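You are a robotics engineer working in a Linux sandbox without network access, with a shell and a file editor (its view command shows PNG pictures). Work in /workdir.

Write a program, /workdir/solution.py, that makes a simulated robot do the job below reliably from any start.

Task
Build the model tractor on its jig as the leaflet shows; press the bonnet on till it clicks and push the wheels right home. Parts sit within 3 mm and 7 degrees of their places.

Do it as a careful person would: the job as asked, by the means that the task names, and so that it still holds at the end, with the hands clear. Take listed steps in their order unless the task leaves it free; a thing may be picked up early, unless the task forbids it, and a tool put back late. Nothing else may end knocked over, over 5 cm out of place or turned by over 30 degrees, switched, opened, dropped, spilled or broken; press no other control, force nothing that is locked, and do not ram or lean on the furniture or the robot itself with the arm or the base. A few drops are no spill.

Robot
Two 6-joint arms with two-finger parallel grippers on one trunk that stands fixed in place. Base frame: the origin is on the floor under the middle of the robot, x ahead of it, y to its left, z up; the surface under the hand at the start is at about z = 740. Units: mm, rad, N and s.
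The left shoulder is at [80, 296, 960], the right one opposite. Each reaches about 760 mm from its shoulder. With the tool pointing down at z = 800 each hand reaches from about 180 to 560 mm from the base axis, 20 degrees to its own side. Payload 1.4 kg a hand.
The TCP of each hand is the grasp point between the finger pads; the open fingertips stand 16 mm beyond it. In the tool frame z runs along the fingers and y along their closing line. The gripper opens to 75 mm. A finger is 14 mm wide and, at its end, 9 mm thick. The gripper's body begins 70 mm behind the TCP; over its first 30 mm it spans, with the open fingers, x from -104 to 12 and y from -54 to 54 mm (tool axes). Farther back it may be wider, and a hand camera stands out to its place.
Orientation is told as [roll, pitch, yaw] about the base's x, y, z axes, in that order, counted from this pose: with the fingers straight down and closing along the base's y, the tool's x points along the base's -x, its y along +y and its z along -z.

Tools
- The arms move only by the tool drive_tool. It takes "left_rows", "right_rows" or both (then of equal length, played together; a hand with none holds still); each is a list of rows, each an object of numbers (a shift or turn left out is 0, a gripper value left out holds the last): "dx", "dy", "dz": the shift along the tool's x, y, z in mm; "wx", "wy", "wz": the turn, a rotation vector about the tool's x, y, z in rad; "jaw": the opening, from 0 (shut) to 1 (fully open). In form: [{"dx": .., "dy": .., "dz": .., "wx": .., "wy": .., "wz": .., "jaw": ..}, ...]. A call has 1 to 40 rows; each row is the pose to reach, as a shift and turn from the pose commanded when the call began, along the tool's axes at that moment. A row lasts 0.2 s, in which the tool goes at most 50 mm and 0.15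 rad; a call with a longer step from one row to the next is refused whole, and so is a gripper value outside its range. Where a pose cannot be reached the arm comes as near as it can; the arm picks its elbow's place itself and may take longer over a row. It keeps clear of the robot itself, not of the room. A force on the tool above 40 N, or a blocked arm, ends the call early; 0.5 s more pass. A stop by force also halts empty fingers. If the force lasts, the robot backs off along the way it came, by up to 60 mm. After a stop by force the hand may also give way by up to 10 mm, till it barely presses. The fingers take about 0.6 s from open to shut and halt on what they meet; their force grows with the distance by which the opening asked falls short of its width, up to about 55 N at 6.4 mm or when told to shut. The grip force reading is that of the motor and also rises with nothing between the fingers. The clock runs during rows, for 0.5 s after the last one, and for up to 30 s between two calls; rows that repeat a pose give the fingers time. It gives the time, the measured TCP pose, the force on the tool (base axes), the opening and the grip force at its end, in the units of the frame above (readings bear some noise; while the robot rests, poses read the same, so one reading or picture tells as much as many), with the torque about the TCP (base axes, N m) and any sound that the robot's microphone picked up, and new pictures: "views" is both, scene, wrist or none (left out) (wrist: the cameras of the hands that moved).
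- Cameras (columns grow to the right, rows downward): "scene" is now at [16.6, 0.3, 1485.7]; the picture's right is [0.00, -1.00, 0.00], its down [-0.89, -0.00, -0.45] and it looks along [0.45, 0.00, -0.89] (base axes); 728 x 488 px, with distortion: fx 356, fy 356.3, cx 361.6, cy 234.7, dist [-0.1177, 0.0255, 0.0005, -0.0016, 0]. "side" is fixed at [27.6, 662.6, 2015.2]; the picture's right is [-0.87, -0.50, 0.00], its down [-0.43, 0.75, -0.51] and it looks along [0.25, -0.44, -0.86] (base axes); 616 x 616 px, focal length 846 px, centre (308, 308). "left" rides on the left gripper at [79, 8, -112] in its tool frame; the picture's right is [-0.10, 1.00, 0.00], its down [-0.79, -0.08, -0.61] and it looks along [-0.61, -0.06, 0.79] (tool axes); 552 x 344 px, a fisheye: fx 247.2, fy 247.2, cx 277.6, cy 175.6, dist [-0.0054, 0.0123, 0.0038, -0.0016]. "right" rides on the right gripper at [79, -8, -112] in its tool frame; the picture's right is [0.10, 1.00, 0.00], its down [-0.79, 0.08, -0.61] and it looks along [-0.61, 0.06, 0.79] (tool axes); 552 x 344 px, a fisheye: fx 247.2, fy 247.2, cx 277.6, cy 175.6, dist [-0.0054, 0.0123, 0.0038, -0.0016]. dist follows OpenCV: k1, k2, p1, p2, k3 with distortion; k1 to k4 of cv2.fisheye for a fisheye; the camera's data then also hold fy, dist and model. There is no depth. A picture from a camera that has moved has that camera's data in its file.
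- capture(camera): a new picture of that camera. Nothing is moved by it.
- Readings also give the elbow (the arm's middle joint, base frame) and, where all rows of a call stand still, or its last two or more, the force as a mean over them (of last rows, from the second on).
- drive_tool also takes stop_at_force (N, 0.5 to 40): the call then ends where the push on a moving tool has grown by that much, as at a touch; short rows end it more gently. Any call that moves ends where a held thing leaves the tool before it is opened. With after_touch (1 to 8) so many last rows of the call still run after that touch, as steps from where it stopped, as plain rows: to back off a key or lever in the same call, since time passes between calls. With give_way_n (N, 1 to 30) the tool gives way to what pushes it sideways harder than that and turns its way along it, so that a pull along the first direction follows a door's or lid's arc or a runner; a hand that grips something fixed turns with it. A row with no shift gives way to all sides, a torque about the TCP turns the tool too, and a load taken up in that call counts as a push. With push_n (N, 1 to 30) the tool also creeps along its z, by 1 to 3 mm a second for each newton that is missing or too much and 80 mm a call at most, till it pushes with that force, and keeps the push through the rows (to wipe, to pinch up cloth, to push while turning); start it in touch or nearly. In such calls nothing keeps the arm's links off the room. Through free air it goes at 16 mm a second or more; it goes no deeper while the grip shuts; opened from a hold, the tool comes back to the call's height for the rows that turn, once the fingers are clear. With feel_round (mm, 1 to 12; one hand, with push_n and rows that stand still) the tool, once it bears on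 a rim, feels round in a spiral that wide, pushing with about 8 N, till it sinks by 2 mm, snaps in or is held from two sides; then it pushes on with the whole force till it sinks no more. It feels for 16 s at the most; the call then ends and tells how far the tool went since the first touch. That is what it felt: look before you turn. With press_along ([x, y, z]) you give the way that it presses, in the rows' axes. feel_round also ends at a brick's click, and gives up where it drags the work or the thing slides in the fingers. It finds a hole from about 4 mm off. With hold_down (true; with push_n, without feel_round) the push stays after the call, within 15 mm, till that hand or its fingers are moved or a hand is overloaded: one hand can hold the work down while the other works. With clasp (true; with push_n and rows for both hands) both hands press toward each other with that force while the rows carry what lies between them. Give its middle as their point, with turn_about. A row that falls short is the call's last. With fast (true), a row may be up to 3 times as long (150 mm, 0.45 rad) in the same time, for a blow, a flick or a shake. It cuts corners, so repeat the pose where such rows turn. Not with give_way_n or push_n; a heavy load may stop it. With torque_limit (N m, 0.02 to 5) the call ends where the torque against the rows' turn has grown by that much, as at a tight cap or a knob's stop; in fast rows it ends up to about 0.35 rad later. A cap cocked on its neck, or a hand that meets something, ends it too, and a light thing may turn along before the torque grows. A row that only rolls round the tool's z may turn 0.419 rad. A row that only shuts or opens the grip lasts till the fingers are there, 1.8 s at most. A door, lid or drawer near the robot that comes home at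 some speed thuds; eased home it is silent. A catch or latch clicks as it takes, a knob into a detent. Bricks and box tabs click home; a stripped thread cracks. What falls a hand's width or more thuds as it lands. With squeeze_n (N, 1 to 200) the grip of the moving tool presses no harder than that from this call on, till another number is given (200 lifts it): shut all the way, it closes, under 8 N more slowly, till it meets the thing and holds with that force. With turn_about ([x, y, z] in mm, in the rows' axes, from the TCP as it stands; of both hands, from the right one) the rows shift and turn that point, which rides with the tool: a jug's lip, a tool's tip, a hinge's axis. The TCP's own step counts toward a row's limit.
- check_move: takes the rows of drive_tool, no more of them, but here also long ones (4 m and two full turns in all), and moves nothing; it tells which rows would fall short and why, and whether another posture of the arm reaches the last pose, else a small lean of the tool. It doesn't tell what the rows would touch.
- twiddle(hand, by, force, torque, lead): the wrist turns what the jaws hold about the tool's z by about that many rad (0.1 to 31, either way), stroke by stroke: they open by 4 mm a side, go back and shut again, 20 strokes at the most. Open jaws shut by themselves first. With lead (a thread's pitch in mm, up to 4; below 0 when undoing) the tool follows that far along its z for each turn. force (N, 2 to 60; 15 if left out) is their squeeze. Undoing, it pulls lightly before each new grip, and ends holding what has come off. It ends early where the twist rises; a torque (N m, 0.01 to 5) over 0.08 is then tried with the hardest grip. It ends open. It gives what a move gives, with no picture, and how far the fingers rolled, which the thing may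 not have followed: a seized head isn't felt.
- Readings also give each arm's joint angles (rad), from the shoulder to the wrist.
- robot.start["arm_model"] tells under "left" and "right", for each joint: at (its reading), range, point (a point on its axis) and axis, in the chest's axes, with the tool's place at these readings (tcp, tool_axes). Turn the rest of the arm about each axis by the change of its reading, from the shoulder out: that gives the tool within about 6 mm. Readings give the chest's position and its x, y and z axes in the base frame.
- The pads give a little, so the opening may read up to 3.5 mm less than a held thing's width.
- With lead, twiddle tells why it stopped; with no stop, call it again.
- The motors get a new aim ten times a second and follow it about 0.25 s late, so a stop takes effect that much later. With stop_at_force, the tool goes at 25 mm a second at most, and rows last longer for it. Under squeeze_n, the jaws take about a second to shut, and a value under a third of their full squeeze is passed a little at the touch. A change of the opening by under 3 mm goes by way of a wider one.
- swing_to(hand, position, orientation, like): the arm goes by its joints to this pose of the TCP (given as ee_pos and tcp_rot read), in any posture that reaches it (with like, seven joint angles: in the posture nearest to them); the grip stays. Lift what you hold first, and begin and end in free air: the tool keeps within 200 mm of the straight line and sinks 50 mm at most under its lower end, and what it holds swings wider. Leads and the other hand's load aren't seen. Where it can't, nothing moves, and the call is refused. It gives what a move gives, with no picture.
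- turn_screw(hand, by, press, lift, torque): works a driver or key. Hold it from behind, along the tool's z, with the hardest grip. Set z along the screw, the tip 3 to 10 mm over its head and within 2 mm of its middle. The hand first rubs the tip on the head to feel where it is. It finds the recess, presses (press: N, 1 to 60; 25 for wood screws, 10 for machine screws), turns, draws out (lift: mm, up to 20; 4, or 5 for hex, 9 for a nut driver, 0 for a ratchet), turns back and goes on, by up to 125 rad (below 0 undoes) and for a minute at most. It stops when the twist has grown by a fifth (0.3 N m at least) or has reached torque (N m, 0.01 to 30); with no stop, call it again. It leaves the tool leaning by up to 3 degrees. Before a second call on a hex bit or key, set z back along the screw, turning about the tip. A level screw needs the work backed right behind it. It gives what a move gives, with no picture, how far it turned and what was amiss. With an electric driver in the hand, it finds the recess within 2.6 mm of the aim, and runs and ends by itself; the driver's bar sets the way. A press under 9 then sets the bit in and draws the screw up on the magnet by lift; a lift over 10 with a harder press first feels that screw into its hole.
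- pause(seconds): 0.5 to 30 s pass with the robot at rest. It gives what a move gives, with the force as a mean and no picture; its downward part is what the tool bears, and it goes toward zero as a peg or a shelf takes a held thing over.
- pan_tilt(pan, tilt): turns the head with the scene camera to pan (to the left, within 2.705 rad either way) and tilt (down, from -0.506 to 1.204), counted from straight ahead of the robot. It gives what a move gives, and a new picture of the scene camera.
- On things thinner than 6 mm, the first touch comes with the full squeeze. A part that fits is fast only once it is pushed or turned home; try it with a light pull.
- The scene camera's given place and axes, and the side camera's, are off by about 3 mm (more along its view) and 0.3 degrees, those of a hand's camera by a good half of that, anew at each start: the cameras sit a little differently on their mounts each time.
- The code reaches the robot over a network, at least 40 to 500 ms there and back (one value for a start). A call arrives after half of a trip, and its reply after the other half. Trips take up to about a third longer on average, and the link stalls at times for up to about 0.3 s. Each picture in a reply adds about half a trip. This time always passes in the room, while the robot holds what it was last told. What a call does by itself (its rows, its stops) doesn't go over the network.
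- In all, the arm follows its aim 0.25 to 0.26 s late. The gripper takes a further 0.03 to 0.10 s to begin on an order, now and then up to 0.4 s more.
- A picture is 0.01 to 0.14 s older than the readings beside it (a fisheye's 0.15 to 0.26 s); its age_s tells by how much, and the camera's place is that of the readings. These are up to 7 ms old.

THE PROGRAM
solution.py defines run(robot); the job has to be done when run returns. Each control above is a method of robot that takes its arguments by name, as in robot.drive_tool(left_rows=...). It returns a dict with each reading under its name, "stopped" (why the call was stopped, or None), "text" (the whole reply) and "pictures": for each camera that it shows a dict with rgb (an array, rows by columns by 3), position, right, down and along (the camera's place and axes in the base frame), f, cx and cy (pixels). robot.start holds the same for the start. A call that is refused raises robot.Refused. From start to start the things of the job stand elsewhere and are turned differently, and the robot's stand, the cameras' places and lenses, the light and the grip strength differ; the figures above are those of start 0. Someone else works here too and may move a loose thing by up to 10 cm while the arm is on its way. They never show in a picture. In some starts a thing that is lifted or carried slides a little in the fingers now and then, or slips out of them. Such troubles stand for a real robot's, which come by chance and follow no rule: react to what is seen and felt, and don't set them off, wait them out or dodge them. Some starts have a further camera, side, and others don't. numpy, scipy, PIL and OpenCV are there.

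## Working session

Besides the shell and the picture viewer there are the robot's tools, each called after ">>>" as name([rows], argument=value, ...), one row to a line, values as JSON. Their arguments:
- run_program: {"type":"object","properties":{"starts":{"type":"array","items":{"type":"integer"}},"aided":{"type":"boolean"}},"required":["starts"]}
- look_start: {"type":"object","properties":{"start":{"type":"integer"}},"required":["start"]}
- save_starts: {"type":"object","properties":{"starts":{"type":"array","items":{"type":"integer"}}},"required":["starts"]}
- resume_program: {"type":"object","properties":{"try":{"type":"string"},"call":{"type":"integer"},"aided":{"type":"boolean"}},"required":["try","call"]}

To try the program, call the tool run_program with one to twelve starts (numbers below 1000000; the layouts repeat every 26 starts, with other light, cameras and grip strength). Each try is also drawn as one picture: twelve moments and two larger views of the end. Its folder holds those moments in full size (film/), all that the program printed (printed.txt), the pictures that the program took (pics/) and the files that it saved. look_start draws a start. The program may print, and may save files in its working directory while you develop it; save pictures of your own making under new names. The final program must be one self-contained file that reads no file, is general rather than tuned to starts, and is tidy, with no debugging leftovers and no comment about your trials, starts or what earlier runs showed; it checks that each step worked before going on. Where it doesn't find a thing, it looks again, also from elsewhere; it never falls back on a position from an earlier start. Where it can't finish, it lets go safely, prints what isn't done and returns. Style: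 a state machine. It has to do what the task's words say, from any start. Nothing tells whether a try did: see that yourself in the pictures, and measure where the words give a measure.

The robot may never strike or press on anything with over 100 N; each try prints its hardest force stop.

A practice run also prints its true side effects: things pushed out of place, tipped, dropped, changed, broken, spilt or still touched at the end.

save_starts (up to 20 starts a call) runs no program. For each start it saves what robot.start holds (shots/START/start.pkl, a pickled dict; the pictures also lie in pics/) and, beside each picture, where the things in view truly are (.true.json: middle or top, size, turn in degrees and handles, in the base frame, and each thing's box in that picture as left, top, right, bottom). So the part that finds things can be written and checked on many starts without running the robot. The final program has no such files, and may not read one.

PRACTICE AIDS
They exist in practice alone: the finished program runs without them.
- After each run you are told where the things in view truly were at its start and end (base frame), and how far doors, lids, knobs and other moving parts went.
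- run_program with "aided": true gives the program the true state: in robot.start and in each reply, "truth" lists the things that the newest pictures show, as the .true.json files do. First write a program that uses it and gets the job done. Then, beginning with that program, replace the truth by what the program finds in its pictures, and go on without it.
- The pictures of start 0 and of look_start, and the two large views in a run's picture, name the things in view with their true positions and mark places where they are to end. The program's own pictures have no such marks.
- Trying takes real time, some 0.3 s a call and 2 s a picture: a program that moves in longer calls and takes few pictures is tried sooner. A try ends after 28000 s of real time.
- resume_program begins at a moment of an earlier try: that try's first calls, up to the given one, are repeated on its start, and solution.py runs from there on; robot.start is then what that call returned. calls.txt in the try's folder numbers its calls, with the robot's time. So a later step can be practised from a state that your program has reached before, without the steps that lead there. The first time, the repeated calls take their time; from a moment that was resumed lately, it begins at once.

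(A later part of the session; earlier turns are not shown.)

```bash
cd /workdir; cat src/45_* src/47_* src/55_*
```

```text
# ----------------------------------------------------------------------------------------------
# Models (mm). The chassis lies in the board frame; each part has its axes as on the tractor.
# ----------------------------------------------------------------------------------------------
TABLE_Z, TABLE_FRONT, SIDE_WALL = -10.0, -174.0, -660.0
MIRROR_Y = np.diag([1.0, -1.0, 1.0, 1.0])

CHASSIS = Shape(
    box(pm(14.9), (10.2, 93.7), (38.4, 45.4), 'grey') + box(pm(14.8), (-75.6, 10.2), (38.4, 63.3), 'grey')
    + box(pm(14.85), (-0.6, 8.7), (63.3, 85.6), 'grey') + box(pm(33.7), pm(4.7, 70.05), (27.6, 37.4), 'grey')
    + pocket(0, 80.9, 12.9, 7.0, 1.5, (45.4, 51.5), 'grey') + pocket(0, 39.8, 12.1, 25.2, 1.5, (45.4, 50.6), 'grey')
    + pocket(0, -56, 7.8, 7.8, 1.6, (63.3, 72.6), 'grey') + box(pm(6.8), (-93.9, -75.6), (39.5, 42.7), 'black')
    + rod(2, (0, -16), 4.7, (63.3, 93.7), 'black', 12) + rod(2, (0, -16), 2.8, (93.7, 105.2), 'black', 12)
    + both_sides(box((14.8, 35.7), pm(11.6, -55), (41.7, 58.4), 'grey')
                 + pocket(28, -55, 2.45, 9.5, 2.2, (58.4, 68.6), 'grey')
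                 + box((14.8, 31.8), (-42.6, -4.1), (41.5, 43.5), 'black')
                 + rod(0, (-55, 49.7), 3.5, (35.7, 60), 'steel', 12)
                 + rod(0, (70, 31.7), 2.4, (33.7, 50.1), 'steel', 12)), 2.5)
JIG = Shape(box(pm(11.9), (94.7, 100.8), (0, 43.8), 'wood') + box(pm(14), (44.1, 58), (0, 38), 'wood')
            + box(pm(14), (-70, -50), (0, 38), 'wood')
            + both_sides(box((15.5, 20.9), (44.1, 58), (0, 43.7), 'wood')
                         + box((15.5, 20.9), (-1.8, 7.9), (0, 43.6), 'wood')
                         + box((8.1, 17.8), (-82.9, -76.6), (0, 47.8), 'wood')), 3)
HOLDERS = {'exhaust': [(55, 160, 0)], 'front wheel': [(135, -135, 24.2), (135, -230, 24.2)],
           'rear wheel': [(-80, -190, 41), (20, -250, 41)]}
FIXTURES = [(JIG, pose()), (Shape(rod(2, (0, 0), 7.7, (0, 7.6), 'wood', 12)), pose(HOLDERS['exhaust'][0]))]
FIXTURES += [(Shape(pocket(0, 0, *half, 4, (0, height), 'wood')), pose((x, y, 0)))
             for half, height, places in (((2.7, 9.8), 8, [(145, 110, 0), (145, 5, 0)]),
                                          ((7.5, 16), 5.5, HOLDERS['front wheel']),
                                          ((12, 27.5), 6, HOLDERS['rear wheel'])) for x, y, _ in places]


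def bonnet_solids():
    roof = [(s * x, z) for x, z in ((18.1, 15.7), (15.4, 19.3), (9, 21.6), (3, 22.3)) for s in (-1, 1)]
    top = [(x, y, z) for x, z in roof for y in (-45.9, 42.3)] + [(x, 46.1, 9.9 + 0.37 * z) for x, z in roof]
    top += [(x, y, 14.7) for x in pm(18.1) for y in (-45.9, 46.1)]
    return ([(np.array(top), 'red')] + both_sides(box((16.4, 18.1), (-45.9, 46.1), (0, 14.7), 'red'))
            + box(pm(16.4), (44.1, 46.1), (4.2, 14.7), 'red') + rod(2, (0, -28.8), 3.2, (21.5, 23.7), 'steel', 12)
            + rod(2, (0, 17.1), 6.4, (21.5, 31.6), 'black', 16) + rod(2, (0, 17.1), 3.3, (30, 31.62), 'hole', 12))


def steering_solids():
    a, b = np.arange(21) * np.pi / 10, (np.arange(6) + 0.5) * np.pi / 3
    r, z = 15.3 + 1.6 * np.cos(b), 9.7 + 1.6 * np.sin(b)
    spoke = box(pm(1.3), (-14.2, -6), (9, 10.4), 'steel')
    return (rod(2, (0, 0), 6.3, (0, 11.75), 'black', 16) + rod(2, (0, 0), 3.3, (-0.02, 11.77), 'hole', 12)
            + loft([np.stack([r * np.cos(t), r * np.sin(t), z], 1) for t in a], 'black')
            + [solid for k in (0, 120, 240) for solid in moved(spoke, spin(EZ, k))])


def mudguard_solids():
    def arc(radius):
        a = np.linspace(-0.7, 0.7, 9)
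        return np.stack([radius * np.sin(a), radius * np.cos(a) - 9], 1)

    roof = [[(x, *p) for x in (-1.8, 16.6) for p in pair] for pair in zip(arc(47.3), arc(49.55))]
    return (box(pm(1.85), pm(8.85), (0, 10.4), 'red') + loft(roof, 'red')
            + prism(0, [(-11.9, 10.4), (11.9, 10.4), *arc(48.5)], pm(1.75), 'red'))


def wheel_solids(radius, half, rim, boss, boss_half, bore):
    return (rod(0, (0, 0), radius, pm(half), 'black', 28) + rod(0, (0, 0), rim, pm(half + 0.2), 'cream', 24)
            + rod(0, (0, 0), boss, pm(boss_half), 'cream', 12) + rod(0, (0, 0), bore, pm(boss_half + 0.02), 'hole', 12))


SHAPES = {
    'chassis': CHASSIS,
    'radiator': Shape(box(pm(11.9), pm(5.85), (0, 39.4), 'black') + box(pm(10.4), pm(5.87), (7, 38), 'grille')),
    'engine': Shape(box(pm(10.9), pm(23.8), (0, 21.2), 'green') + box(pm(6.7), pm(21), (21.2, 30.2), 'steel')
                    + [solid for y in (-15, -5, 5, 15) for solid in rod(0, (y, 15), 2, pm(10.92), 'black', 8)]),
    'bonnet': Shape(bonnet_solids(), 2),
    'exhaust': Shape(rod(2, (0, 0), 2.9, (0, 9.7), 'steel', 12) + rod(2, (0, 0), 5.8, (9.7, 33.4), 'steel', 16)
                     + rod(2, (0, 0), 2.35, (33.4, 51.7), 'black', 12), 1.2),
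    'seat': Shape(box(pm(6.85), pm(6.85), (0, 15.3), 'black') + box(pm(13.55), (-12.3, 11.7), (15.3, 18.3), 'yellow')
                  + prism(0, [(-13.7, 18.3), (-9.4, 18.3), (-14.5, 36.5), (-9.4, 36.7)], pm(13.3), 'yellow')),
    'steering wheel': Shape(steering_solids()),
    'mudguard': Shape(mudguard_solids()),
    'front wheel': Shape(wheel_solids(23.1, 5.75, 15.3, 7.3, 6.45, 3.1)),
    'rear wheel': Shape(wheel_solids(41.2, 10.05, 26.7, 7.5, 10.9, 4.1), 2.5),
}

FINGER_SOLIDS = loft([[(x, y, z) for x in (back, 5.9) for y in (inner, outer)] for z, back, inner, outer in (
    (14.5, -5.4, -0.1, 2.4), (2.4, -17, 0, 4.25), (-17.6, -34.2, 1.1, 8.9), (-34.6, -50, 2.2, 16.7),
    (-55.6, -76, 4.1, 24.5), (-64, -76, 4.1, 24.5))], 'robot')
PALM_SOLIDS = (box((-104, 8), pm(47), (-100, -63), 'robot') + rod(2, (-44, 0), 30, (-200, -100), 'robot', 8)
               + box((-102, -70), pm(30), (-114, -100), 'robot'))
FINGER = Shape(FINGER_SOLIDS + box((-102, -76), (4, 25), (-64, -54), 'robot'), 2.5)
PALM = Shape(PALM_SOLIDS)
FINGER_HULL = Shape([(np.vstack([FINGER.corners, box(pm(7), (0, 9), (-20, 16), '')[0][0]]), 'robot')])
PALM_HULL = Shape(PALM_SOLIDS + box((-10, 62), pm(14), (-122, -104), 'robot')
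                  + box((62, 102), pm(24), (-136, -94), 'robot'))
LIMB = Shape([(46 * unit(box(pm(1), pm(1), pm(1), '')[0][0].tolist() + [*np.eye(3), *-np.eye(3)]), 'robot')])


def finger_poses(tool, opening):
    finger = pose(np.multiply.outer(opening, EY / 2))
    return [tool @ finger, tool @ MIRROR_Y @ finger]
# ----------------------------------------------------------------------------------------------
# The leaflet's steps
# ----------------------------------------------------------------------------------------------
def slot(name, place, depth, force=5.0, way_out=EZ, nose=0.0, on='chassis', clicks=False):
    """Where a part belongs on what carries it, how deep it goes in, the push for it, the way that it comes out,
    and how far its leading face lies from its origin."""
    return SimpleNamespace(name=name, kind=name.split(',')[0], place=place, depth=depth, force=force,
                           way_out=np.asarray(way_out, float), nose=nose, on=on, clicks=clicks)


SIDES = ((1, 'right'), (-1, 'left'))
SLOTS = [
    slot('radiator', pose((0, 80.9, 45.9)), 5.8),
    slot('engine', pose((0, 39.8, 45.9)), 4.9),
    slot('bonnet', pose((0, 44.8, 71.9)), 14, 14, clicks=True),
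    slot('exhaust', pose((0, 17.1, 22.0)), 9.6, on='bonnet'),
    slot('seat', pose((0, -56, 63.7)), 9.0),
    slot('steering wheel', pose((0, -16, 93.9)), 11.3),
    *[slot(f'mudguard, {side}', spin(EZ, 90 - 90 * s, (28 * s, -55, 58.7)), 10.0) for s, side in SIDES],
    *[slot(f'front wheel, {side}', pose((40.2 * s, 70, 32)), 16.4, 3, s * EX, 6.5) for s, side in SIDES],
    *[slot(f'rear wheel, {side}', pose((47 * s, -55, 50)), 24.2, 3, s * EX, 10.9) for s, side in SIDES],
]
# ----------------------------------------------------------------------------------------------
# The things of the job, and the room that they leave to the arms
# ----------------------------------------------------------------------------------------------
class Thing:
    """A part: at a place of its own, or held by a hand (then grip is its pose in the tool's frame)."""

    def __init__(self, kind, place=None):
        self.kind, self.shape, self.place = kind, SHAPES[kind], place
        self.hand = self.grip = self.width = self.slot = self.overview = None
        self.examined = False

    @property
    def pose(self):
        return self.hand.tool @ self.grip if self.hand else self.place

    @property
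    def body(self):
        return self.shape, self.pose

    @property
    def middle(self):
        return apply(self.pose, self.shape.middle)

    def hold(self, hand, grip, width):
        self.hand, self.grip, self.width, self.overview = hand, grip, width, None

    def drop(self):
        print(f'the {self.kind} has left the {self.hand.side} hand')
        self.place, self.hand, self.examined = self.pose, None, False

    def forget(self):
        self.place = self.hand = self.grip = self.slot = None
        self.examined = False


def ground_distance(pts):
    return np.minimum(pts[..., 2] - TABLE_Z, np.maximum(beyond_mat(pts) - 2, pts[..., 2]))


def furniture_distance(pts, board):
    """From the leaflet, which stands behind the board, from the wall, and from the robot's own deck."""
    x, y, z = np.moveaxis(pts, -1, 0)
    room = np.minimum(np.maximum(np.maximum(217 + 0.344 * z - 0.94 * x, np.abs(y) - 212), z - 255), y - SIDE_WALL)
    x, y, z = np.moveaxis(pts @ board[:3, :3].T + board[:3, 3], -1, 0)
    return np.minimum(room, np.maximum(np.maximum(x - 160, np.abs(y) - 420), z - 893))


class Obstacles:
    """Bodies at rest, to be kept clear of."""

    def __init__(self, bodies):
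        self.shapes = [shape for shape, _ in bodies]
        self.inverses = inv(np.array([T for _, T in bodies]))
        self.middles = np.array([apply(T, shape.middle) for shape, T in bodies])
        self.lo, self.hi, self.radii = (np.array([getattr(shape, key) for shape in self.shapes])[:, None]
                                        for key in ('lo', 'hi', 'radius'))

    def distance(self, moving, limit=FIELD_RANGE, rough=False):
        """The least distance, up to a limit, for each pose of the moving bodies; rough: of corners only."""
        least = np.full(len(moving[0][1]), limit)
        for shape, poses in moving:
            middles = apply(self.inverses, apply(poses, shape.middle))
            near = size(np.maximum(np.maximum(self.lo - middles, middles - self.hi), 0)) < shape.radius + limit
            if near.any():
                near &= shape.outside(apply(inv(poses), self.middles)).T < self.radii + limit
            for i in np.nonzero(near.any(1))[0]:
                other, close = self.shapes[i], np.nonzero(near[i] & (least > -2))[0]
                ours, theirs = (shape.corners, other.corners) if rough else (shape.skin, other.skin)
                for first in range(0, len(close), 200):
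                    some = close[first:first + 200]
                    there = self.inverses[i] @ poses[some]
                    least[some] = np.minimum.reduce([least[some], other.nearness(there, ours, limit),
                                                     shape.nearness(inv(there), theirs, limit)])
        return least


def hand_bodies(tools, opening, finger=FINGER_HULL, palm=PALM_HULL):
    return [(finger, T) for T in finger_poses(tools, opening)] + [(palm, tools)]


def corners(bodies):
    return np.concatenate([apply(T, shape.corners) for shape, T in bodies], -2)


class Berth:
    """The robot keeps its arms much farther apart than their size asks; so distances from an arm count for less."""

    SCALE = 0.37

    def __init__(self, bodies):
        self.tree = KDTree(np.vstack([apply(T, shape.skin) for shape, T in bodies]))

    def distance(self, moving):
        pts = np.concatenate([apply(T, shape.sparse_skin) for shape, T in moving], -2)
        return self.tree.query(pts, eps=0.1, distance_upper_bound=FIELD_RANGE / self.SCALE)[0].min(-1) * self.SCALE
```

```bash
cd /workdir; cat src/60_* src/65_*
```

```text
# ----------------------------------------------------------------------------------------------
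# One arm. Its joints are soft and have friction and backlash, so a command has to lead the wanted
# angle by a lag that depends on the way that the joint goes. "Links" are angles past the backlash.
# ----------------------------------------------------------------------------------------------
FULL_OPENING = 75.0


class Setback(Exception):
    """A step could not be done as planned."""


def effort(change):
    """About how far (mm) the hand sweeps in a change of the joint angles."""
    return size(change * (450, 450, 380, 230, 200, 110))


class Arm:
    FRICTION = np.array([9.0, 21.0, 16.0, 17.0, 15.0, 15.0]) * 1e-3
    SAG = np.array([0.0, -3.0, -5.0, 1.0, 0.0, 0.0]) * 1e-3
    STIFFNESS = np.array([80.0, 80.0, 80.0, 15.0, 6.0, 5.0]) * 1e3

    def __init__(self, start, side):
        self.side, self.sign = side, 1 if side == 'left' else -1
        self.chain = Chain(start, side)
        self.command = read_pose(start, side)
        self.mount = self.read_mount = inv(self.command) @ camera_pose(start['pictures'][side])
        self.lens = Lens(start['pictures'][side])
        self.home = self.chain.ik(spin(EZ, 16 * self.sign, (300, 370 * self.sign, 1110)) @ spin(EY, -30) @ pose(R=TOOL_DOWN))[0]
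        self.calibration = Calibration(self.chain, self.mount, pose())
        self.q = self.chain.ik(self.command)[0]
        self.slack, self.trail, self.letdowns, self.errand = np.zeros(6), [self.home], [], None
        self.lags = np.array([self.SAG, self.SAG + self.FRICTION, self.SAG - self.FRICTION])
        self.opening = start[side + '_gripper_width']

    @property
    def links(self):
        return self.q - self.calibration.backlash * self.slack

    @property
    def tool(self):
        return self.tool_at(self.links)

    def tool_at(self, links):
        return self.calibration.camera(links, 0)[0] @ inv(self.mount)

    def limbs(self, links, tools):
        """Balls that stand for the forearm and the wrist behind true tool poses."""
        read, axes, points = self.chain.frames(links)
        elbow, wrist, motor = points[..., 2, :], points[..., 3, :], points[..., 4, :] + 22 * axes[..., 4, :]
        return [(LIMB, tools @ inv(read) @ pose(p)) for p in [*np.linspace(elbow, wrist, 5), motor]]

    def bodies(self, links=None, opening=None, finger=FINGER_HULL, palm=PALM_HULL):
        links = self.links if links is None else links
        tools = self.tool_at(links)
        return self.limbs(links, tools) + hand_bodies(tools, self.opening if opening is None else opening, finger, palm)

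    def links_for(self, tools, rounds=3):
        """Link angles for true tool poses in the board frame, and their margins (rad)."""
        links, margin = self.chain.ik(inv(self.calibration.from_base) @ tools)
        links, margin, tools = links.reshape(-1, 6), np.reshape(margin, -1), np.asarray(tools)
        near = np.nonzero(margin > -0.15)[0]
        for _ in range(rounds if len(near) else 0):
            error = self.chain.fk(links[near]) @ inv(self.tool_at(links[near]))
            links[near], margin[near] = self.chain.ik(error @ tools.reshape(-1, 4, 4)[near])
        return links.reshape(tools.shape[:-2] + (6,)), margin.reshape(tools.shape[:-2])

    def dislike(self, tools):
        """A price for tool poses like those at which a step has failed."""
        return sum(2.5 * np.exp(-(distance / 40) ** 2 - (angle / 25) ** 2)
                   for distance, angle in (apart(tools, tool) for tool in self.letdowns))

    def read(self, reply, passed=()):
        """Takes in a reading; passed holds the link angles that the arm was led through."""
        q = self.chain.ik(read_pose(reply, self.side))[0]
        self.opening = reply[self.side + '_gripper_width']
        if len(passed):
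            steps = np.diff([self.links, *passed], axis=0)
            for step in steps * (np.abs(steps) > 1e-3):
                self.slack = np.clip(self.slack + step / 0.006, -1, 1)
        self.q = q

    def felt_command(self, reply):
        """The pose that the arm is told to take, as far as the strain in its joints shows it."""
        load = np.r_[reply[self.side + '_force'], np.multiply(reply[self.side + '_moment'], 1e3)]
        return self.chain.fk(self.q - load @ self.chain.fk_jacobian(self.q)[1] / self.STIFFNESS)

    def lead(self, ways):
        """By how much the command has to lead joints that go up (1), down (-1) or stay (0)."""
        return self.lags[ways, np.arange(6)]

    def led(self, path):
        """Commands that lead the joints along a path of link angles."""
        ways = [np.zeros(6, int)]
        for step in np.diff([self.links, *path], axis=0):
            ways.append(np.where(np.abs(step) > 3e-4, np.sign(step), ways[-1]).astype(int))
        return path + self.lead(np.array(ways[1:]))

    def learn_lags(self, ways):
        lag = self.chain.ik(self.command)[0] - self.links
        self.lags[ways, np.arange(6)] += 0.6 * np.clip(lag - self.lead(ways), -0.02, 0.02)

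    def bearing(self, point, force):
        """What the commands need on top for the tool to press with a force (N) at a point."""
        _, axes, points = self.chain.frames(self.links)
        to_base = inv(self.calibration.from_base)
        return np.cross(axes, apply(to_base, point) - points) @ (to_base[:3, :3] @ force) / self.STIFFNESS


class Stroke:
    """A short straight move after a run-up of every joint. It ends alike each time, despite their friction."""

    RUN_UP = np.array([16.0, 25.0, 25.0, 30.0, 30.0, 30.0]) * 1e-3

    def __init__(self, arm, goal, way_out, length):
        line, margin = arm.links_for(shifted(goal, np.outer(np.linspace(length, 0, round(length / 5.3) + 1), way_out)))
        if margin.min() < 0.015:
            raise Setback(f'the {arm.side} hand is at the end of its reach')
        self.arm, self.goal, self.ways = arm, goal, np.where(line[-1] > line[0], 1, -1)
        run_up = -self.ways * np.maximum(self.RUN_UP - np.abs(line[-1] - line[0]), 0)
        self.start, self.path = line[0], np.vstack([line[0] + np.outer((1, 1, 0.6, 0.2), run_up), line, line[-1], line[-1]])
        self.lags = arm.lead(np.outer([-1, -1] + [1] * (len(self.path) - 2), self.ways))

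    def rows(self, aim):
        """Link angles and commands, first for the way back to the start, then for the stroke to end at the aim."""
        change = np.diff(self.arm.links_for(np.array([self.goal, aim]))[0], axis=0)
        links, start = self.arm.links, self.start + change[0]
        back = np.linspace(links, start, 2 + int(apart(*self.arm.chain.fk([links, start]))[0] / 6))[1:]
        return np.vstack([back, self.path + change]), np.vstack([self.arm.led(back), self.path + self.lags + change])


def paced(arm, path, step):
    """Link angles for rows along a path, at most step mm (or a matching turn) each, slowing at the end."""
    path = np.array([arm.links, *path])
    path = np.vstack([np.linspace(a, b, 1 + int(np.abs(a - b).max() / 0.05), endpoint=False)
                      for a, b in zip(path, path[1:])] + [path[-1]])
    tools = arm.chain.fk(path)
    distance, angle = apart(tools[:-1], tools[1:])
    gone = np.r_[0, np.cumsum(np.maximum(distance, 6 * angle) / step + 1e-9)]
    share = np.linspace(0, 1, int(1.3 * gone[-1]) + 3)[1:]
    share = 0.4 * share + 0.6 * share ** 2 * (3 - 2 * share)
    return np.stack([np.interp(share * gone[-1], gone, column) for column in path.T], 1)


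def as_rows(start, poses):
    steps = inv(start) @ np.array(poses)
    return [dict(zip(('dx', 'dy', 'dz', 'wx', 'wy', 'wz'), map(float, row)))
            for row in np.hstack([steps[:, :3, 3], turn_of(steps)])]


def within_row_limits(start, poses):
    out = []
    for T in poses:
        d = gap(start, T)
        count = int(max(size(d[:3]) / 46, size(d[3:]) / 0.14)) + 1
        out += [nudged(start, d * (i + 1) / count) for i in range(count)]
        start = T
    return out
# ----------------------------------------------------------------------------------------------
# The robot among the things: moves that keep clear of them, and looks at them
# ----------------------------------------------------------------------------------------------
CHASSIS_LEEWAY = leeway((0.7, 0.7, 0.2), (0.15, 0.2, 0.4))


def between(A, B, step):
    """Poses on the straight way from A (left out) to B."""
    distance, angle = apart(A, B)
    count = int(max(distance, 3 * angle) / step) + 1
    return nudged(A, np.outer(np.arange(1, count + 1) / count, gap(A, B)))


class Cell:
    def __init__(self, robot):
        self.robot, self.random = robot, np.random.default_rng(1)
        self.arms = [Arm(robot.start, side) for side in ('left', 'right')]
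        self.balances = {camera: np.ones(3) for camera in ('left', 'right', 'scene')}
        self.chassis = Thing('chassis', pose())
        self.things = [self.chassis] + [Thing(kind) for kind in MAIN_PAINTS for slot in SLOTS if slot.kind == kind]
        self.views, self.head, self.sound_samples = [], None, []
        self.set_board(pose((420, 0, 750)))

    def set_board(self, board):
        self.board = board
        for arm in self.arms:
            arm.calibration.from_base = inv(board)

    def other(self, arm):
        return self.arms[arm is self.arms[0]]

    def thing(self, kind):
        return next(thing for thing in self.things if thing.kind == kind)

    def loose(self):
        return [thing for thing in self.things[1:] if not thing.slot and not thing.hand]

    def missing(self):
        return [thing for thing in self.loose() if thing.place is None]

    def held_by(self, arm):
        return next((thing for thing in self.things if thing.hand is arm), None)

    def slot_pose(self, slot):
        """Where a part belongs, and the way that it comes out."""
        base = self.thing(slot.on).pose
        return base @ slot.place, base[:3, :3] @ slot.way_out

    def nearest_seat(self, slot, T):
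        """Of the poses, all alike, in which a part sits in a slot: the one that is turned least from T."""
        seats = self.slot_pose(slot)[0] @ symmetries(slot.kind)
        return seats[apart(seats, T)[1].argmin()]

    def bodies(self, *left_out):
        return FIXTURES + [thing.body for thing in self.things if thing not in left_out and thing.pose is not None]

    def robot_bodies(self, *arms):
        return [body for arm in arms for body in arm.bodies(finger=FINGER, palm=PALM)]

    # -- room to move ---------------------------------------------------------------------------
    def obstacles(self, arm, more=()):
        """What an arm has to keep clear of; more holds bodies of the other arm as it will be later."""
        other = [*self.other(arm).bodies(), *more]
        return Obstacles([*self.bodies(self.held_by(arm)), *other]), Berth(other)

    def clearance(self, arm, links, obstacles, rough=False, opening=None):
        moving, held = arm.bodies(links, opening), self.held_by(arm)
        (things, other_arm), load = obstacles, [(held.shape, moving[-1][1] @ held.grip)] if held else []
        pts = corners(moving + load)
        return np.minimum.reduce([ground_distance(pts).min(-1), furniture_distance(pts, self.board).min(-1),
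                                  things.distance(moving + load, rough=rough), other_arm.distance(moving)])

    def vias(self, arm, ends):
        """Postures above and behind the ends of a move, toward home, and some at random."""
        tools = arm.tool_at(ends)
        near, margin = arm.links_for(np.concatenate([shifted(tools, EZ * d) for d in (25, 60, 110)]
                                                    + [backed(tools, d) for d in (30, 80, 150)]), 1)
        folded = [ends + share * (arm.home - ends) * (0, 1, 1, 1, 0, 0) for share in (0.15, 0.3, 0.6, 1.0)]
        drawn = ends[0] + self.random.random((30, 6)) * (ends[1] - ends[0])
        drawn += self.random.random((30, 1)) * (arm.home - drawn) + self.random.normal(0, 0.2, (30, 6))
        return np.clip(np.vstack([near[margin > 0.04], *folded, arm.home, *arm.trail, drawn]),
                       arm.chain.lo + 0.04, arm.chain.hi - 0.04)

    def route(self, arm, goal, opening=None):
        """Link angles to pass on a clear way to the goal, or None."""
        ends, obstacles = np.array([arm.links, goal]), self.obstacles(arm)
        room = self.clearance(arm, ends, obstacles, False, opening) * 0.8 - 1.5

        def clear(links, rough):
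            need = np.minimum((room + effort(links[:, None] - ends) / 6).min(1), FIELD_RANGE - 2)
            return self.clearance(arm, links, obstacles, rough, opening) >= need

        @lru_cache(None)
        def passable(a, b):
            links = np.linspace(nodes[a], nodes[b], 2 + int(lengths[a, b] / 14))
            return clear(links[1::2], True).all() and clear(links, False).all()

        vias = self.vias(arm, ends)
        nodes = np.vstack([ends, vias[clear(vias, True)]])
        lengths = effort(nodes[:, None] - nodes) + 20
        for _ in range(70):
            onward, path = shortest_path(lengths, indices=1, return_predecessors=True)[1], [0]
            if onward[0] < 0:
                break
            while path[-1] != 1:
                path.append(onward[path[-1]])
            blocked = next((edge for edge in zip(path, path[1:]) if not passable(*sorted(edge))), None)
            if blocked is None:
                return list(nodes[path[1:]])
            lengths[blocked] = lengths[blocked[::-1]] = np.inf
        return None

    # -- moves ----------------------------------------------------------------------------------
    def drive(self, arm, commands, passed=(), opening=None):
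        """Plays commanded poses; passed holds the link angles that they are to bring about."""
        commands = within_row_limits(arm.command, commands)
        while commands:
            now, commands = commands[:40], commands[40:]
            rows = as_rows(arm.command, now)
            if opening is not None:
                rows[0]['jaw'] = float(np.clip(opening / FULL_OPENING, 0, 1))
            order = {arm.side + '_rows': rows}
            if len(rows) > 2 and 'fall short' in self.robot.check_move(**order)['text']:
                note('  SHORT', self.robot.last['text'].split('(', 1)[1][:110])
                raise Setback(f'the {arm.side} arm cannot go that way')
            reply = self.robot.drive_tool(**order)
            arm.command = now[-1]
            for each in self.arms:
                each.read(reply, passed if each is arm and not commands and not reply['stopped'] else ())
            self.robot.felt.append(arm.chain.ik(arm.felt_command(reply))[0] - arm.chain.ik(arm.command)[0])
            if reply['stopped']:
                arm.command = read_pose(reply, arm.side)
                if 'left the tool' in reply['stopped'] and self.held_by(arm):
                    self.held_by(arm).drop()
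                raise Setback(f"the {arm.side} hand was {reply['stopped']}")
            if 'out of reach' in reply['text']:
                arm.command = arm.felt_command(reply)
                raise Setback(f'the {arm.side} hand has fallen short')
        return reply

    def follow(self, arm, path, step, rest=2, opening=None):
        path = paced(arm, path, step)
        commands = arm.chain.fk(arm.led(path))
        return self.drive(arm, [*commands] + [commands[-1]] * rest, path, opening)

    def travel(self, arm, goal, opening=None, way=None):
        way = way or self.route(arm, goal, opening) or self.route(arm, goal, opening) or self.route(arm, goal, opening)
        if way is None:
            raise Setback(f'the {arm.side} hand has no clear way')
        arm.trail, arm.errand = arm.trail[-10:] + [arm.links, *way[:-1]], None
        self.follow(arm, way, 32, opening=opening)

    def slide(self, arm, tool, step=7):
        """A straight move of the tool."""
        links, margin = arm.links_for(between(arm.tool, tool, 6))
        if margin.min() < 0.01:
            raise Setback(f'the {arm.side} hand is at the end of its reach')
        return self.follow(arm, links, step)

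    def strike(self, stroke, aim):
        path, commands = stroke.rows(aim)
        return self.drive(stroke.arm, stroke.arm.chain.fk(commands), path)

    def press(self, arm, tool, point, force):
        """A straight move of the tool, at whose end it presses with a force."""
        path = paced(arm, arm.links_for(between(arm.tool, tool, 6))[0], 5)
        path = np.vstack([path, [path[-1]] * 5])
        share = np.clip(np.arange(len(path)) - len(path) + 7, 0, 4) / 4
        return self.drive(arm, arm.chain.fk(arm.led(path) + np.outer(share, arm.bearing(point, force))), path)

    def ease(self, arm):
        """Takes the load off the joints."""
        now, slack = arm.chain.ik(arm.command)[0], arm.links + arm.SAG
        return self.drive(arm, arm.chain.fk(np.linspace(now, slack, 3)[1:]))

    def set_jaws(self, arm, opening):
        return self.drive(arm, [arm.command], opening=opening)

    def park(self, *arms):
        """Takes arms home, in an order that leaves each a way."""
        arms = [arm for arm in arms if effort(arm.links - arm.home) > 30]
        while arms:
            arm, way = next(((arm, way) for arm in arms for way in [self.route(arm, arm.home)] if way), (arms[0], None))
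            if way is None:
                self.slide(arm, shifted(arm.tool, 30 * EZ))
            self.travel(arm, arm.home, way=way)
            arms.remove(arm)

    # -- looks ----------------------------------------------------------------------------------
    def look(self, arm):
        picture = self.robot.capture(camera=arm.side)['pictures'][arm.side]
        calibration = arm.calibration
        arm.q = arm.chain.ik(camera_pose(picture) @ inv(arm.read_mount))[0]
        guess, spread = calibration.camera(arm.q, arm.slack)[0], calibration.spread(arm.q, arm.slack)
        located = locate_camera(picture['rgb'], Lens(picture), guess, spread)
        if located:
            calibration.learn(arm.q, arm.slack, *located)
        view = self.view(arm.side, picture, calibration.camera(arm.q, arm.slack)[0], 1.0 if located else 0.3)
        self.views = self.views[-39:] + [view]
        return view

    def view(self, camera, picture, cam, trust):
        self.balances[camera] = white_balance(picture['rgb'], self.balances[camera])
        return View(picture, cam, self.robot_bodies(*self.arms), self.balances[camera], trust)

    def follow_base(self, base, views):
        """Measures the chassis, or a part that carries another; what is fitted goes along with the chassis."""
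        guess, prior = (pose(), CHASSIS_LEEWAY) if base is self.chassis else (base.place, leeway(0.5, 0.4))
        fit = fit_edges(base.shape, guess, views, self.bodies(base), prior)
        change = fit.pose @ inv(base.place)
        for thing in self.things:
            if thing is base or (thing.slot and base is self.chassis):
                thing.place = rigid(change @ thing.place)
        return fit.share

    def viewpoints(self, arm, target, near, far, count=2500):
        """Link angles and camera poses, at random, that show a point above the fingers."""
        draw = self.random.uniform
        toward = apply(self.board, target) - arm.chain.points[0]
        R = (spin(EZ, np.degrees(np.arctan2(toward[1], toward[0])) + draw(-20, 20, count))
             @ spin(EY, draw(-65, 10, count)) @ spin(EX, draw(-50, 50, count)) @ spin(EZ, draw(-115, 115, count)))
        cams = inv(self.board) @ R @ pose(R=TOOL_DOWN) @ arm.mount
        rays = arm.lens.rays(np.stack([draw(100, 455, count), draw(50, 120, count)], 1))
        cams[:, :3, 3] = target - (cams[:, :3, :3] @ rays[..., None])[..., 0] * draw(near, far, (count, 1))
        tools = cams @ inv(arm.mount)
        lowest = 35 if len(arm.calibration.samples) > 1 else 140
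        good = (arm.chain.ik(self.board @ tools)[1] > 0.15) & (tools[:, 2, 3] > lowest) & (cams[:, 2, 3] > 70)
        if not good.any():
            return np.zeros((0, 6)), cams[good]
        links, margin = arm.links_for(tools[good], 1)
        return links[margin > 0.1], cams[good][margin > 0.1]

    def go_to_see(self, arms, pts, hidden_by, price, near=150, far=270, keep_off=()):
        """Takes one of the arms to where some points show best; price rates the directions of view."""
        target, choices = pts.mean(0), []
        for arm in arms:
            links, cams = self.viewpoints(arm, target, near, far)
            sight = target - cams[:, :3, 3]
            marks = in_frame(arm.lens, apply(inv(cams), MAT_MARKS), 10)
            mat = (marks[1] & (marks[0][..., 1] < 170) & (size(MAT_MARKS - cams[:, None, :3, 3]) < 380)).sum(1)
            costs = (price(unit(sight)) + size(sight) / 100 + effort(links - arm.links) / 1200
                     + np.maximum(12 - mat, 0) / 4)
            best, obstacles = np.argsort(costs), self.obstacles(arm, keep_off)
            for rough, kept in ((True, 40), (False, 25)):
                best = best[self.clearance(arm, links[best], obstacles, rough) > 18][:kept] if len(best) else best
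            bodies = hidden_by + self.robot_bodies(self.other(arm))
            for i in best:
                d = pts - cams[i, :3, 3]
                own = hand_bodies(cams[i] @ inv(arm.mount), arm.opening, FINGER, PALM)
                shown = in_frame(arm.lens, apply(inv(cams[i]), pts), 12)[1]
                shown &= reach_along(bodies + own, cams[i, :3, 3], unit(d)) > size(d) - 1
                choices.append((costs[i] + 4 * (1 - shown.mean()), arm, links[i]))
        for _, arm, links in sorted(choices, key=lambda choice: choice[0])[:8]:
            way = self.route(arm, links)
            if way:
                self.travel(arm, links, way=way)
                return arm
        raise Setback('no hand can look there')

    def look_from_head(self):
        picture = self.robot.capture(camera='scene')['pictures']['scene']
        board = find_board(picture, self.board[2, 3])
        guess = inv(self.board if board is None else board) @ camera_pose(picture)
        located = locate_head(picture, guess)
        if located is not None:
            self.follow_board(located)
        return self.view('scene', picture, guess if located is None else located, 0.3)

    def follow_board(self, head):
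        """Notices from the head's pose in the board frame whether the board has slid, and allows for it."""
        if self.head is None:
            self.head = head
        slide = gap(pose(), head @ inv(self.head)) * (1, 1, 0, 0, 0, 1)
        note('  board', slide[:2], '%.2f' % np.degrees(slide[5]))
        if size(slide[:2]) + 150 * abs(slide[5]) > 1.5:
            self.head, slide = head, nudged(pose(), slide)
            self.set_board(self.board @ inv(slide))
            for arm, samples in zip(self.arms, self.sound_samples):
                if samples:
                    arm.calibration.refit([(q, slack, slide @ cam, weight) for q, slack, cam, weight in samples])
        self.sound_samples = [arm.calibration.samples for arm in self.arms]
```

```bash
cd /workdir; cat src/70_*
```

```text
# ----------------------------------------------------------------------------------------------
# Grasps, and the order of grasps that takes a part from where it is to its slot
# ----------------------------------------------------------------------------------------------
def roof_pinch(degrees, x, line, width, price):
    """A pinch on a mudguard's roof, at some angle from its top."""
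    R = spin(EX, degrees)[:3, :3]
    return R @ (x, 0, 48.4 if line is EZ else 45) - 9 * EZ, R @ line, width, price


# Where the pads may meet a part: the point between them, the closing line, the width, and a price.
PINCHES = {
    'engine': [((0, 0, 18), EX, 21.8, 0), ((0, 10, 18), EX, 21.8, 0.3), ((0, 0, 14), EY, 47.6, 0.2),
               ((0, 0, 15.1), EZ, 30.2, 0.4)],
    'radiator': [((0, 0, 29), EX, 23.8, 0), ((0, 0, 31), EY, 11.7, 0.2), ((0, 0, 20), EX, 23.8, 0.2),
                 ((0, 0, 9), EY, 11.7, 0.4)],
    'bonnet': [((0, y, 11), EX, 36.2, abs(y) / 50) for y in (0, -18, 18)],
    'exhaust': [((0, 0, 27), EX, 11.6, 0), ((0, 0, 17), EX, 11.6, 0.4)],
    'seat': [((0, -7, 23), EX, 27.1, 0), ((0, -11.5, 31), EY, 4.8, 0.8), ((0, -1, 19), EY, 25.4, 1.0),
             ((0, -11.5, 31), EX, 26.6, 0.8), ((0, 0, 7), EX, 13.7, 0.3), ((0, 0, 7), EY, 13.7, 0.3)],
    'steering wheel': [((0, 0, 9.7), swung(EZ, deg(a), EX), 33.8, 0) for a in (0, 15, 30, 45)],
    'mudguard': [((7.4, 0, 28), EY, 63.8, 0), ((12, 0, 28), EY, 63.8, 0.3), ((0, 0, 10), EX, 3.6, 0.3)]
    + [roof_pinch(a, 7.4, EX, 18.4, 0.2 + abs(a) / 60) for a in (0, -25, 25)]
    + [roof_pinch(a, 11, EZ, 3.0, 0.4) for a in range(-33, 34, 11)],
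    'front wheel': [((0, 0, 0), EY, 46.2, 0), ((0, 0, 16), EX, 11.9, 0.2)],
    'rear wheel': [((0, 0, 32), EX, 20.5, 0), ((0, 0, 35.5), EX, 20.5, 0.5), ((0, 0, 37.5), EX, 20.5, 1.0)],
}
BACK_OFF = 42.0
LIFT, HOVERS = 25.0, (21.0, 17.0, 13.0)
SPARE_TO_TAKE, SPARE_TO_LEAVE = 14.0, 8.0
REGRASP_PRICE = 3.0
LEANS = pose(9 * EZ) @ spin(EX, np.array([0, -9, 9, -18, 18])) @ pose(-9 * EZ)


def open_for(width, spare=SPARE_TO_TAKE):
    return np.minimum(width + spare, FULL_OPENING)


@lru_cache
def grasps(kind):
    """Tool poses in the part's frame that hold it, with their widths and prices."""
    rows = []
    for point, line, width, price in PINCHES[kind]:
        for fingers in swung(line, deg(np.arange(0, 360, 10)), unit(np.cross(line, EY if abs(line[0]) > 0.99 else EX))):
            for y in (line, -line):
                R = np.stack([np.cross(y, fingers), y, fingers], 1)
                rows += [(pose(point - depth * fingers, R), width, price + extra) for depth, extra in ((6, 0), (11, 0.4))]
    tools, widths, prices = map(np.array, zip(*rows))
    part = Obstacles([(SHAPES[kind], pose())])
    good = np.ones(len(tools), bool)
    for back, opening, room in ((0, widths + 1, -1.2), (2, open_for(widths), 2.5), (BACK_OFF, 0, 3)):
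        good &= part.distance(hand_bodies(backed(tools, back), opening), 6.0) > room
    return SimpleNamespace(tools=tools[good], widths=widths[good], prices=prices[good])


def backed(tools, distance=BACK_OFF):
    return tools @ pose(-distance * EZ)


def shortfall(value, good, least):
    return np.where(value < least, np.inf, (np.maximum(good - value, 0) / (good - least)) ** 2)


class Choices:
    """What each grasp costs an arm with a part at some sites, for each turn that leaves the part as it is
    and each lean of the hand that the closing fingers would even out.

    The prices begin as lower bounds; the room round the hand is checked only at sites that are asked about."""

    def __init__(self, cell, arm, thing, sites, some, way_out, spare, overshoot, leans):
        self.cell, self.arm, self.obstacles = cell, arm, Obstacles(cell.bodies(thing))
        self.way_out, self.way_on = way_out, -overshoot * unit(way_out)
        turns = symmetries(thing.kind)
        self.places, self.leans = sites[:, None] @ np.tile(turns, (len(leans), 1, 1)), np.repeat(leans, len(turns), 0)
        self.some, self.openings = some, open_for(some.widths, spare)
        self.prices = np.full(self.places.shape[:2] + some.widths.shape, np.inf)
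        which = np.nonzero(self.places[:, :, 2, :3] @ some.tools[:, :3, 2].T < 0.2)
        tools = self.tools(*which)
        near = arm.chain.ik(cell.board @ tools)[1] > 0
        which, tools = tuple(index[near] for index in which), tools[near]
        if len(tools):
            ground = ground_distance(corners(hand_bodies(tools, self.openings[which[2]], FINGER, PALM))).min(-1)
            uneven = np.abs(self.leans[which[1], 1, 2]) * (some.widths[which[2]] + 15)
            self.prices[which] = (shortfall(ground, 3.0, -0.5) + 3 * shortfall(-uneven, 0, -9) ** 0.5
                                  + 0.8 * np.maximum(tools[:, 2, 2] + 0.7, 0) + arm.dislike(tools))
        self.exact, self.least = np.isinf(self.prices), self.prices.min(1)

    def tools(self, site, turns, grasp):
        return self.places[site, turns] @ self.some.tools[grasp] @ self.leans[turns]

    def step(self, kind, site, grasp):
        best = self.prices[site, :, grasp].argmin()
        return SimpleNamespace(kind=kind, arm=self.arm, place=self.places[site, best], lean=self.leans[best],
                               grasp=self.some.tools[grasp], width=self.some.widths[grasp])

    def check(self, site):
        """Makes the least prices at a site exact; tells whether any was not."""
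        prices, exact = self.prices[site], self.exact[site]
        for rounds in count():
            which = np.nonzero(~exact[prices.argmin(0), np.arange(prices.shape[1])])[0]
            if len(which) == 0:
                self.least[site] = prices.min(0)
                return rounds > 0
            turns = prices[:, which].argmin(0)
            tools, openings = self.tools(site, turns, which), self.openings[which]
            ends = np.stack([tools, backed(tools), shifted(tools, self.way_out), shifted(tools, self.way_on)])
            links, margin = self.arm.links_for(ends, 1)
            bulk = corners(self.arm.limbs(links[:3], ends[:3]) + [(PALM_HULL, ends[:3])])
            whole = np.concatenate([bulk, corners(hand_bodies(ends[:3], openings)[:2])], -2)
            grace = 1.5 * np.isinf(self.some.prices[which])
            extra = shortfall(margin.min(0) + grace / 75, 0.2, 0.05)
            extra += shortfall(ground_distance(bulk).min((0, 2)) + grace, 15, 5)
            extra += shortfall(furniture_distance(whole, self.cell.board).min((0, 2)) + grace, 25, 1)
            for passed in (tools, backed(tools, BACK_OFF / 2), backed(tools), shifted(tools, self.way_out)):
                good = np.isfinite(extra)
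                room = self.obstacles.distance(hand_bodies(passed[good], openings[good]), 6.0)
                extra[good] += shortfall(room + grace[good], 6.0, 0.5) / 2
            prices[turns, which] += extra
            exact[turns, which] = True


class Meetings:
    """What it costs to pass a part in the air from each grasp of one arm to each grasp of the other."""

    def __init__(self, cell, giver, thing, some):
        self.cell, self.giver, self.taker, self.some = cell, giver, cell.other(giver), some
        turns = symmetries(thing.kind)
        self.turns = turns[::max(1, len(turns) // 16)]
        self.onward = (self.turns[:, None] @ some.tools).reshape(-1, 4, 4)
        facing = (some.tools[:, :3, 2] @ self.onward[:, :3, 2].T).astype(np.float32)
        self.prices = REGRASP_PRICE + shortfall(-facing, 0.0, -0.5).astype(np.float32)
        self.exact, self.spots = np.isinf(self.prices), {}

    @cached_property
    def held_out(self):
        """Tool poses (base frame) in which the giver can hold a part out between the arms."""
        draw, n = self.cell.random.uniform, 4000
        tools = pose(np.stack([draw(300, 430, n), draw(-90, 90, n), draw(930, 1030, n)], 1),
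                     Rotation.random(n, random_state=1).as_matrix())
        tools = tools[(self.giver.chain.ik(tools)[1] > 0.25) & (tools[:, 2, 2] < 0.2)][:250]
        return tools[self.prices_for(self.giver, tools) < 1]

    def prices_for(self, arm, tools):
        margin = np.minimum(*(arm.chain.ik(T)[1] for T in (tools, backed(tools, 50))))
        prices = shortfall(margin, 0.3, 0.1) + 0.5 * np.maximum(tools[..., 2, 2] + 0.5, 0)
        good = np.isfinite(prices)
        if good.any():
            tools = inv(self.cell.board) @ tools[good]
            pts = corners([(PALM_HULL, tools), (PALM_HULL, backed(tools, 50))])
            prices[good] += (shortfall(furniture_distance(pts, self.cell.board).min(-1), 40, 20) + arm.dislike(tools)
                             + shortfall(pts[..., 2].min(-1), 150, 125))
        return prices

    def check(self, gives, takes):
        """Makes the prices of these pairs of grasps exact."""
        widths = self.some.widths
        for give in np.unique(gives):
            some = takes[gives == give]
            tools, openings = inv(self.some.tools[give]) @ self.onward[some], open_for(widths[some % len(widths)])
            extra = np.zeros(len(some))
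            for opening, ours, theirs in ((widths[give], 0, 0), (widths[give], 0, 15), (open_for(widths[give]), 0, 0),
                                          (open_for(widths[give]), 15, 0)):
                good, hand = np.isfinite(extra), Obstacles(hand_bodies(backed(pose(), ours), opening))
                near = hand.distance(hand_bodies(backed(tools[good], theirs), openings[good]), 10.0)
                extra[good] += shortfall(near, 10.0, 4.0) / 3
            for i in np.nonzero(np.isfinite(extra))[0]:
                prices = self.prices_for(self.taker, self.held_out @ tools[i])
                extra[i] += prices.min()
                self.spots[give, some[i]] = inv(self.cell.board) @ self.held_out[prices.argmin()]
            self.prices[give, some] += extra
            self.exact[give, some] = True


def resting_sites(cell, thing, least_steadiness):
    """Poses in which a part can be set down at free spots of the mat, and a price for each."""
    shape, spots = thing.shape, np.mgrid[-85:110:15, -265:270:15, 15:16].reshape(3, -1).T.astype(float)
    room = np.min([other.outside(apply(inv(T), spots)) for other, T in cell.bodies(thing)], 0)
    room = np.minimum(room - shape.radius, 60) * (beyond_mat(spots) < -shape.radius - 3)
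    spots = [spots[np.argmax(room - size(spots[:, :2] - wish) / 6)] for wish in ((-40, 210), (-80, 0), (20, -150))]
    sites, prices = zip(*[(pose(spot) @ T @ pose(R=R) @ pose(-shape.middle), 10 / steadiness) for spot in spots
                          for steadiness, R in rests(thing.kind) if steadiness > least_steadiness for T in turns_about(EZ, 8)])
    return set_down(shape, np.array(sites)), np.array(prices)


def grasp_held(thing):
    return SimpleNamespace(tools=inv(thing.grip)[None], widths=np.array([thing.width]), prices=np.array([np.inf]))


def easiest_take(cell, thing, way_out):
    """The step that gets a part into a hand most easily, or None."""
    some, options = grasps(thing.kind), []
    for arm in cell.arms:
        choices = Choices(cell, arm, thing, thing.place[None], some, way_out, SPARE_TO_TAKE, 3, LEANS[:1])
        choices.check(0)
        prices = choices.least[0] + some.prices
        options.append((prices.min(), choices.step('take', 0, prices.argmin())))
    price, step = min(options, key=lambda option: option[0])
    return step if np.isfinite(price) else None


def easiest_rest(cell, thing):
    """The step that sets a held part down most easily, or None."""
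    sites, prices = resting_sites(cell, thing, 3)
    choices = Choices(cell, thing.hand, thing, sites, grasp_held(thing), EZ * LIFT, SPARE_TO_TAKE, 3, LEANS[:1])
    for site in range(len(sites)):
        choices.check(site)
    prices = prices + choices.least[:, 0]
    return choices.step('put_down', prices.argmin(), 0) if np.isfinite(prices.min()) else None


class Plan:
    """The cheapest way for a part into a slot, by at most two changes of grasp; step is what to do first."""

    def __init__(self, cell, thing, slot):
        self.cell, self.thing, self.some = cell, thing, grasps(thing.kind)
        if thing.hand:
            self.some = SimpleNamespace(**{key: np.concatenate([held, getattr(self.some, key)])
                                           for key, held in vars(grasp_held(thing)).items()})
        place, way_out = cell.slot_pose(slot)
        self.fits = self.choices(place[None], way_out * (slot.depth + min(HOVERS)), SPARE_TO_LEAVE, 8)
        self.entry = np.full((2, len(self.some.tools)), np.inf)
        if thing.hand:
            self.entry[cell.arms.index(thing.hand), 0] = 0
        else:
            self.picks = self.choices(thing.place[None], leans=LEANS[:1] if thing.kind in HOLDERS else LEANS)
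            for a, choices in enumerate(self.picks):
                choices.check(0)
                self.entry[a] = choices.least[0] + self.some.prices
        for choices in self.fits:
            choices.check(0)
        self.price, self.step = self.solve(0)
        for _ in range(300 if self.price > REGRASP_PRICE + 0.5 and np.isfinite(self.entry).any() else 0):
            solved = self.solve(2)
            if solved:
                self.price, self.step = solved
                break

    def choices(self, sites, way_out=EZ * LIFT, spare=SPARE_TO_TAKE, overshoot=8.0, leans=LEANS[:1]):
        return [Choices(self.cell, arm, self.thing, sites, self.some, way_out, spare, overshoot, leans)
                for arm in self.cell.arms]

    @cached_property
    def meetings(self):
        return [Meetings(self.cell, arm, self.thing, self.some) for arm in self.cell.arms]

    @cached_property
    def stations(self):
        """The choices at free spots of the mat, with the part set down in each way; and each such site's price."""
        if self.thing.kind in HOLDERS:
            return self.choices(pose(1000 * EZ)[None]), np.array([np.inf])
        sites, prices = resting_sites(self.cell, self.thing, 9)
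        return self.choices(sites), prices + REGRASP_PRICE

    def solve(self, changes):
        """The price and the first step; None if a lower bound on the way had to be made exact."""
        arms, some = self.cell.arms, self.some
        values, options = [np.array([choices.least[0] for choices in self.fits])], []
        for _ in range(changes):
            (stations, site_prices), onward = self.stations, values[-1] + some.prices
            from_site = site_prices + np.min([(stations[a].least + onward[a]).min(1) for a in (0, 1)], 0)
            by_site = [choices.least + from_site[:, None] for choices in stations]
            by_hand = [meetings.prices + np.tile(onward[1 - a], len(meetings.turns)).astype(np.float32)
                       for a, meetings in enumerate(self.meetings)]
            options.append((by_site, by_hand))
            values.append(np.array([np.minimum.reduce([values[0][a], by_site[a].min(0), by_hand[a].min(1)]) for a in (0, 1)]))
        entry, price, steps = self.entry, (self.entry + values[-1]).min(), []
        while np.isfinite(price):
            a, g = np.unravel_index((entry + values[-1]).argmin(), entry.shape)
            if not steps and not self.thing.hand:
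                steps.append(self.picks[a].step('take', 0, g))
            if values[0][a, g] <= values.pop()[a, g] if len(values) > 1 else True:
                steps.append(self.fits[a].step('insert', 0, g))
                note('  plan %.1f' % price, *[f'{step.kind}/{step.arm.side}' for step in steps])
                return price, steps[0]
            by_site, by_hand = options.pop()
            if by_site[a][:, g].min() <= by_hand[a][g].min():
                stations, site = self.stations[0], by_site[a][:, g].argmin()
                if any([choices.check(site) for choices in stations]):
                    return None
                steps.append(stations[a].step('put_down', site, g))
                entry = np.array([choices.least[site] + some.prices for choices in stations])
            else:
                meetings, taken = self.meetings[a], by_hand[a][g].argmin()
                if not meetings.exact[g, taken]:
                    totals = np.where(meetings.exact, np.inf, by_hand[a] + entry[a][:, None].astype(np.float32))
                    rows = np.argsort(totals.min(1))[:4]
                    best = np.argsort(totals[rows], 1)[:, :50]
                    finite = np.isfinite(np.take_along_axis(totals[rows], best, 1))
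                    meetings.check(rows[np.nonzero(finite)[0]], best[finite])
                    return None
                steps.append(SimpleNamespace(kind='hand_over', arm=arms[a], tool=meetings.spots[g, taken], lean=pose(),
                                             grasp=meetings.onward[taken], width=some.widths[taken % len(some.widths)]))
                entry = np.full(entry.shape, np.inf)
                entry[1 - a, taken % len(some.widths)] = 0
        return np.inf, None
```

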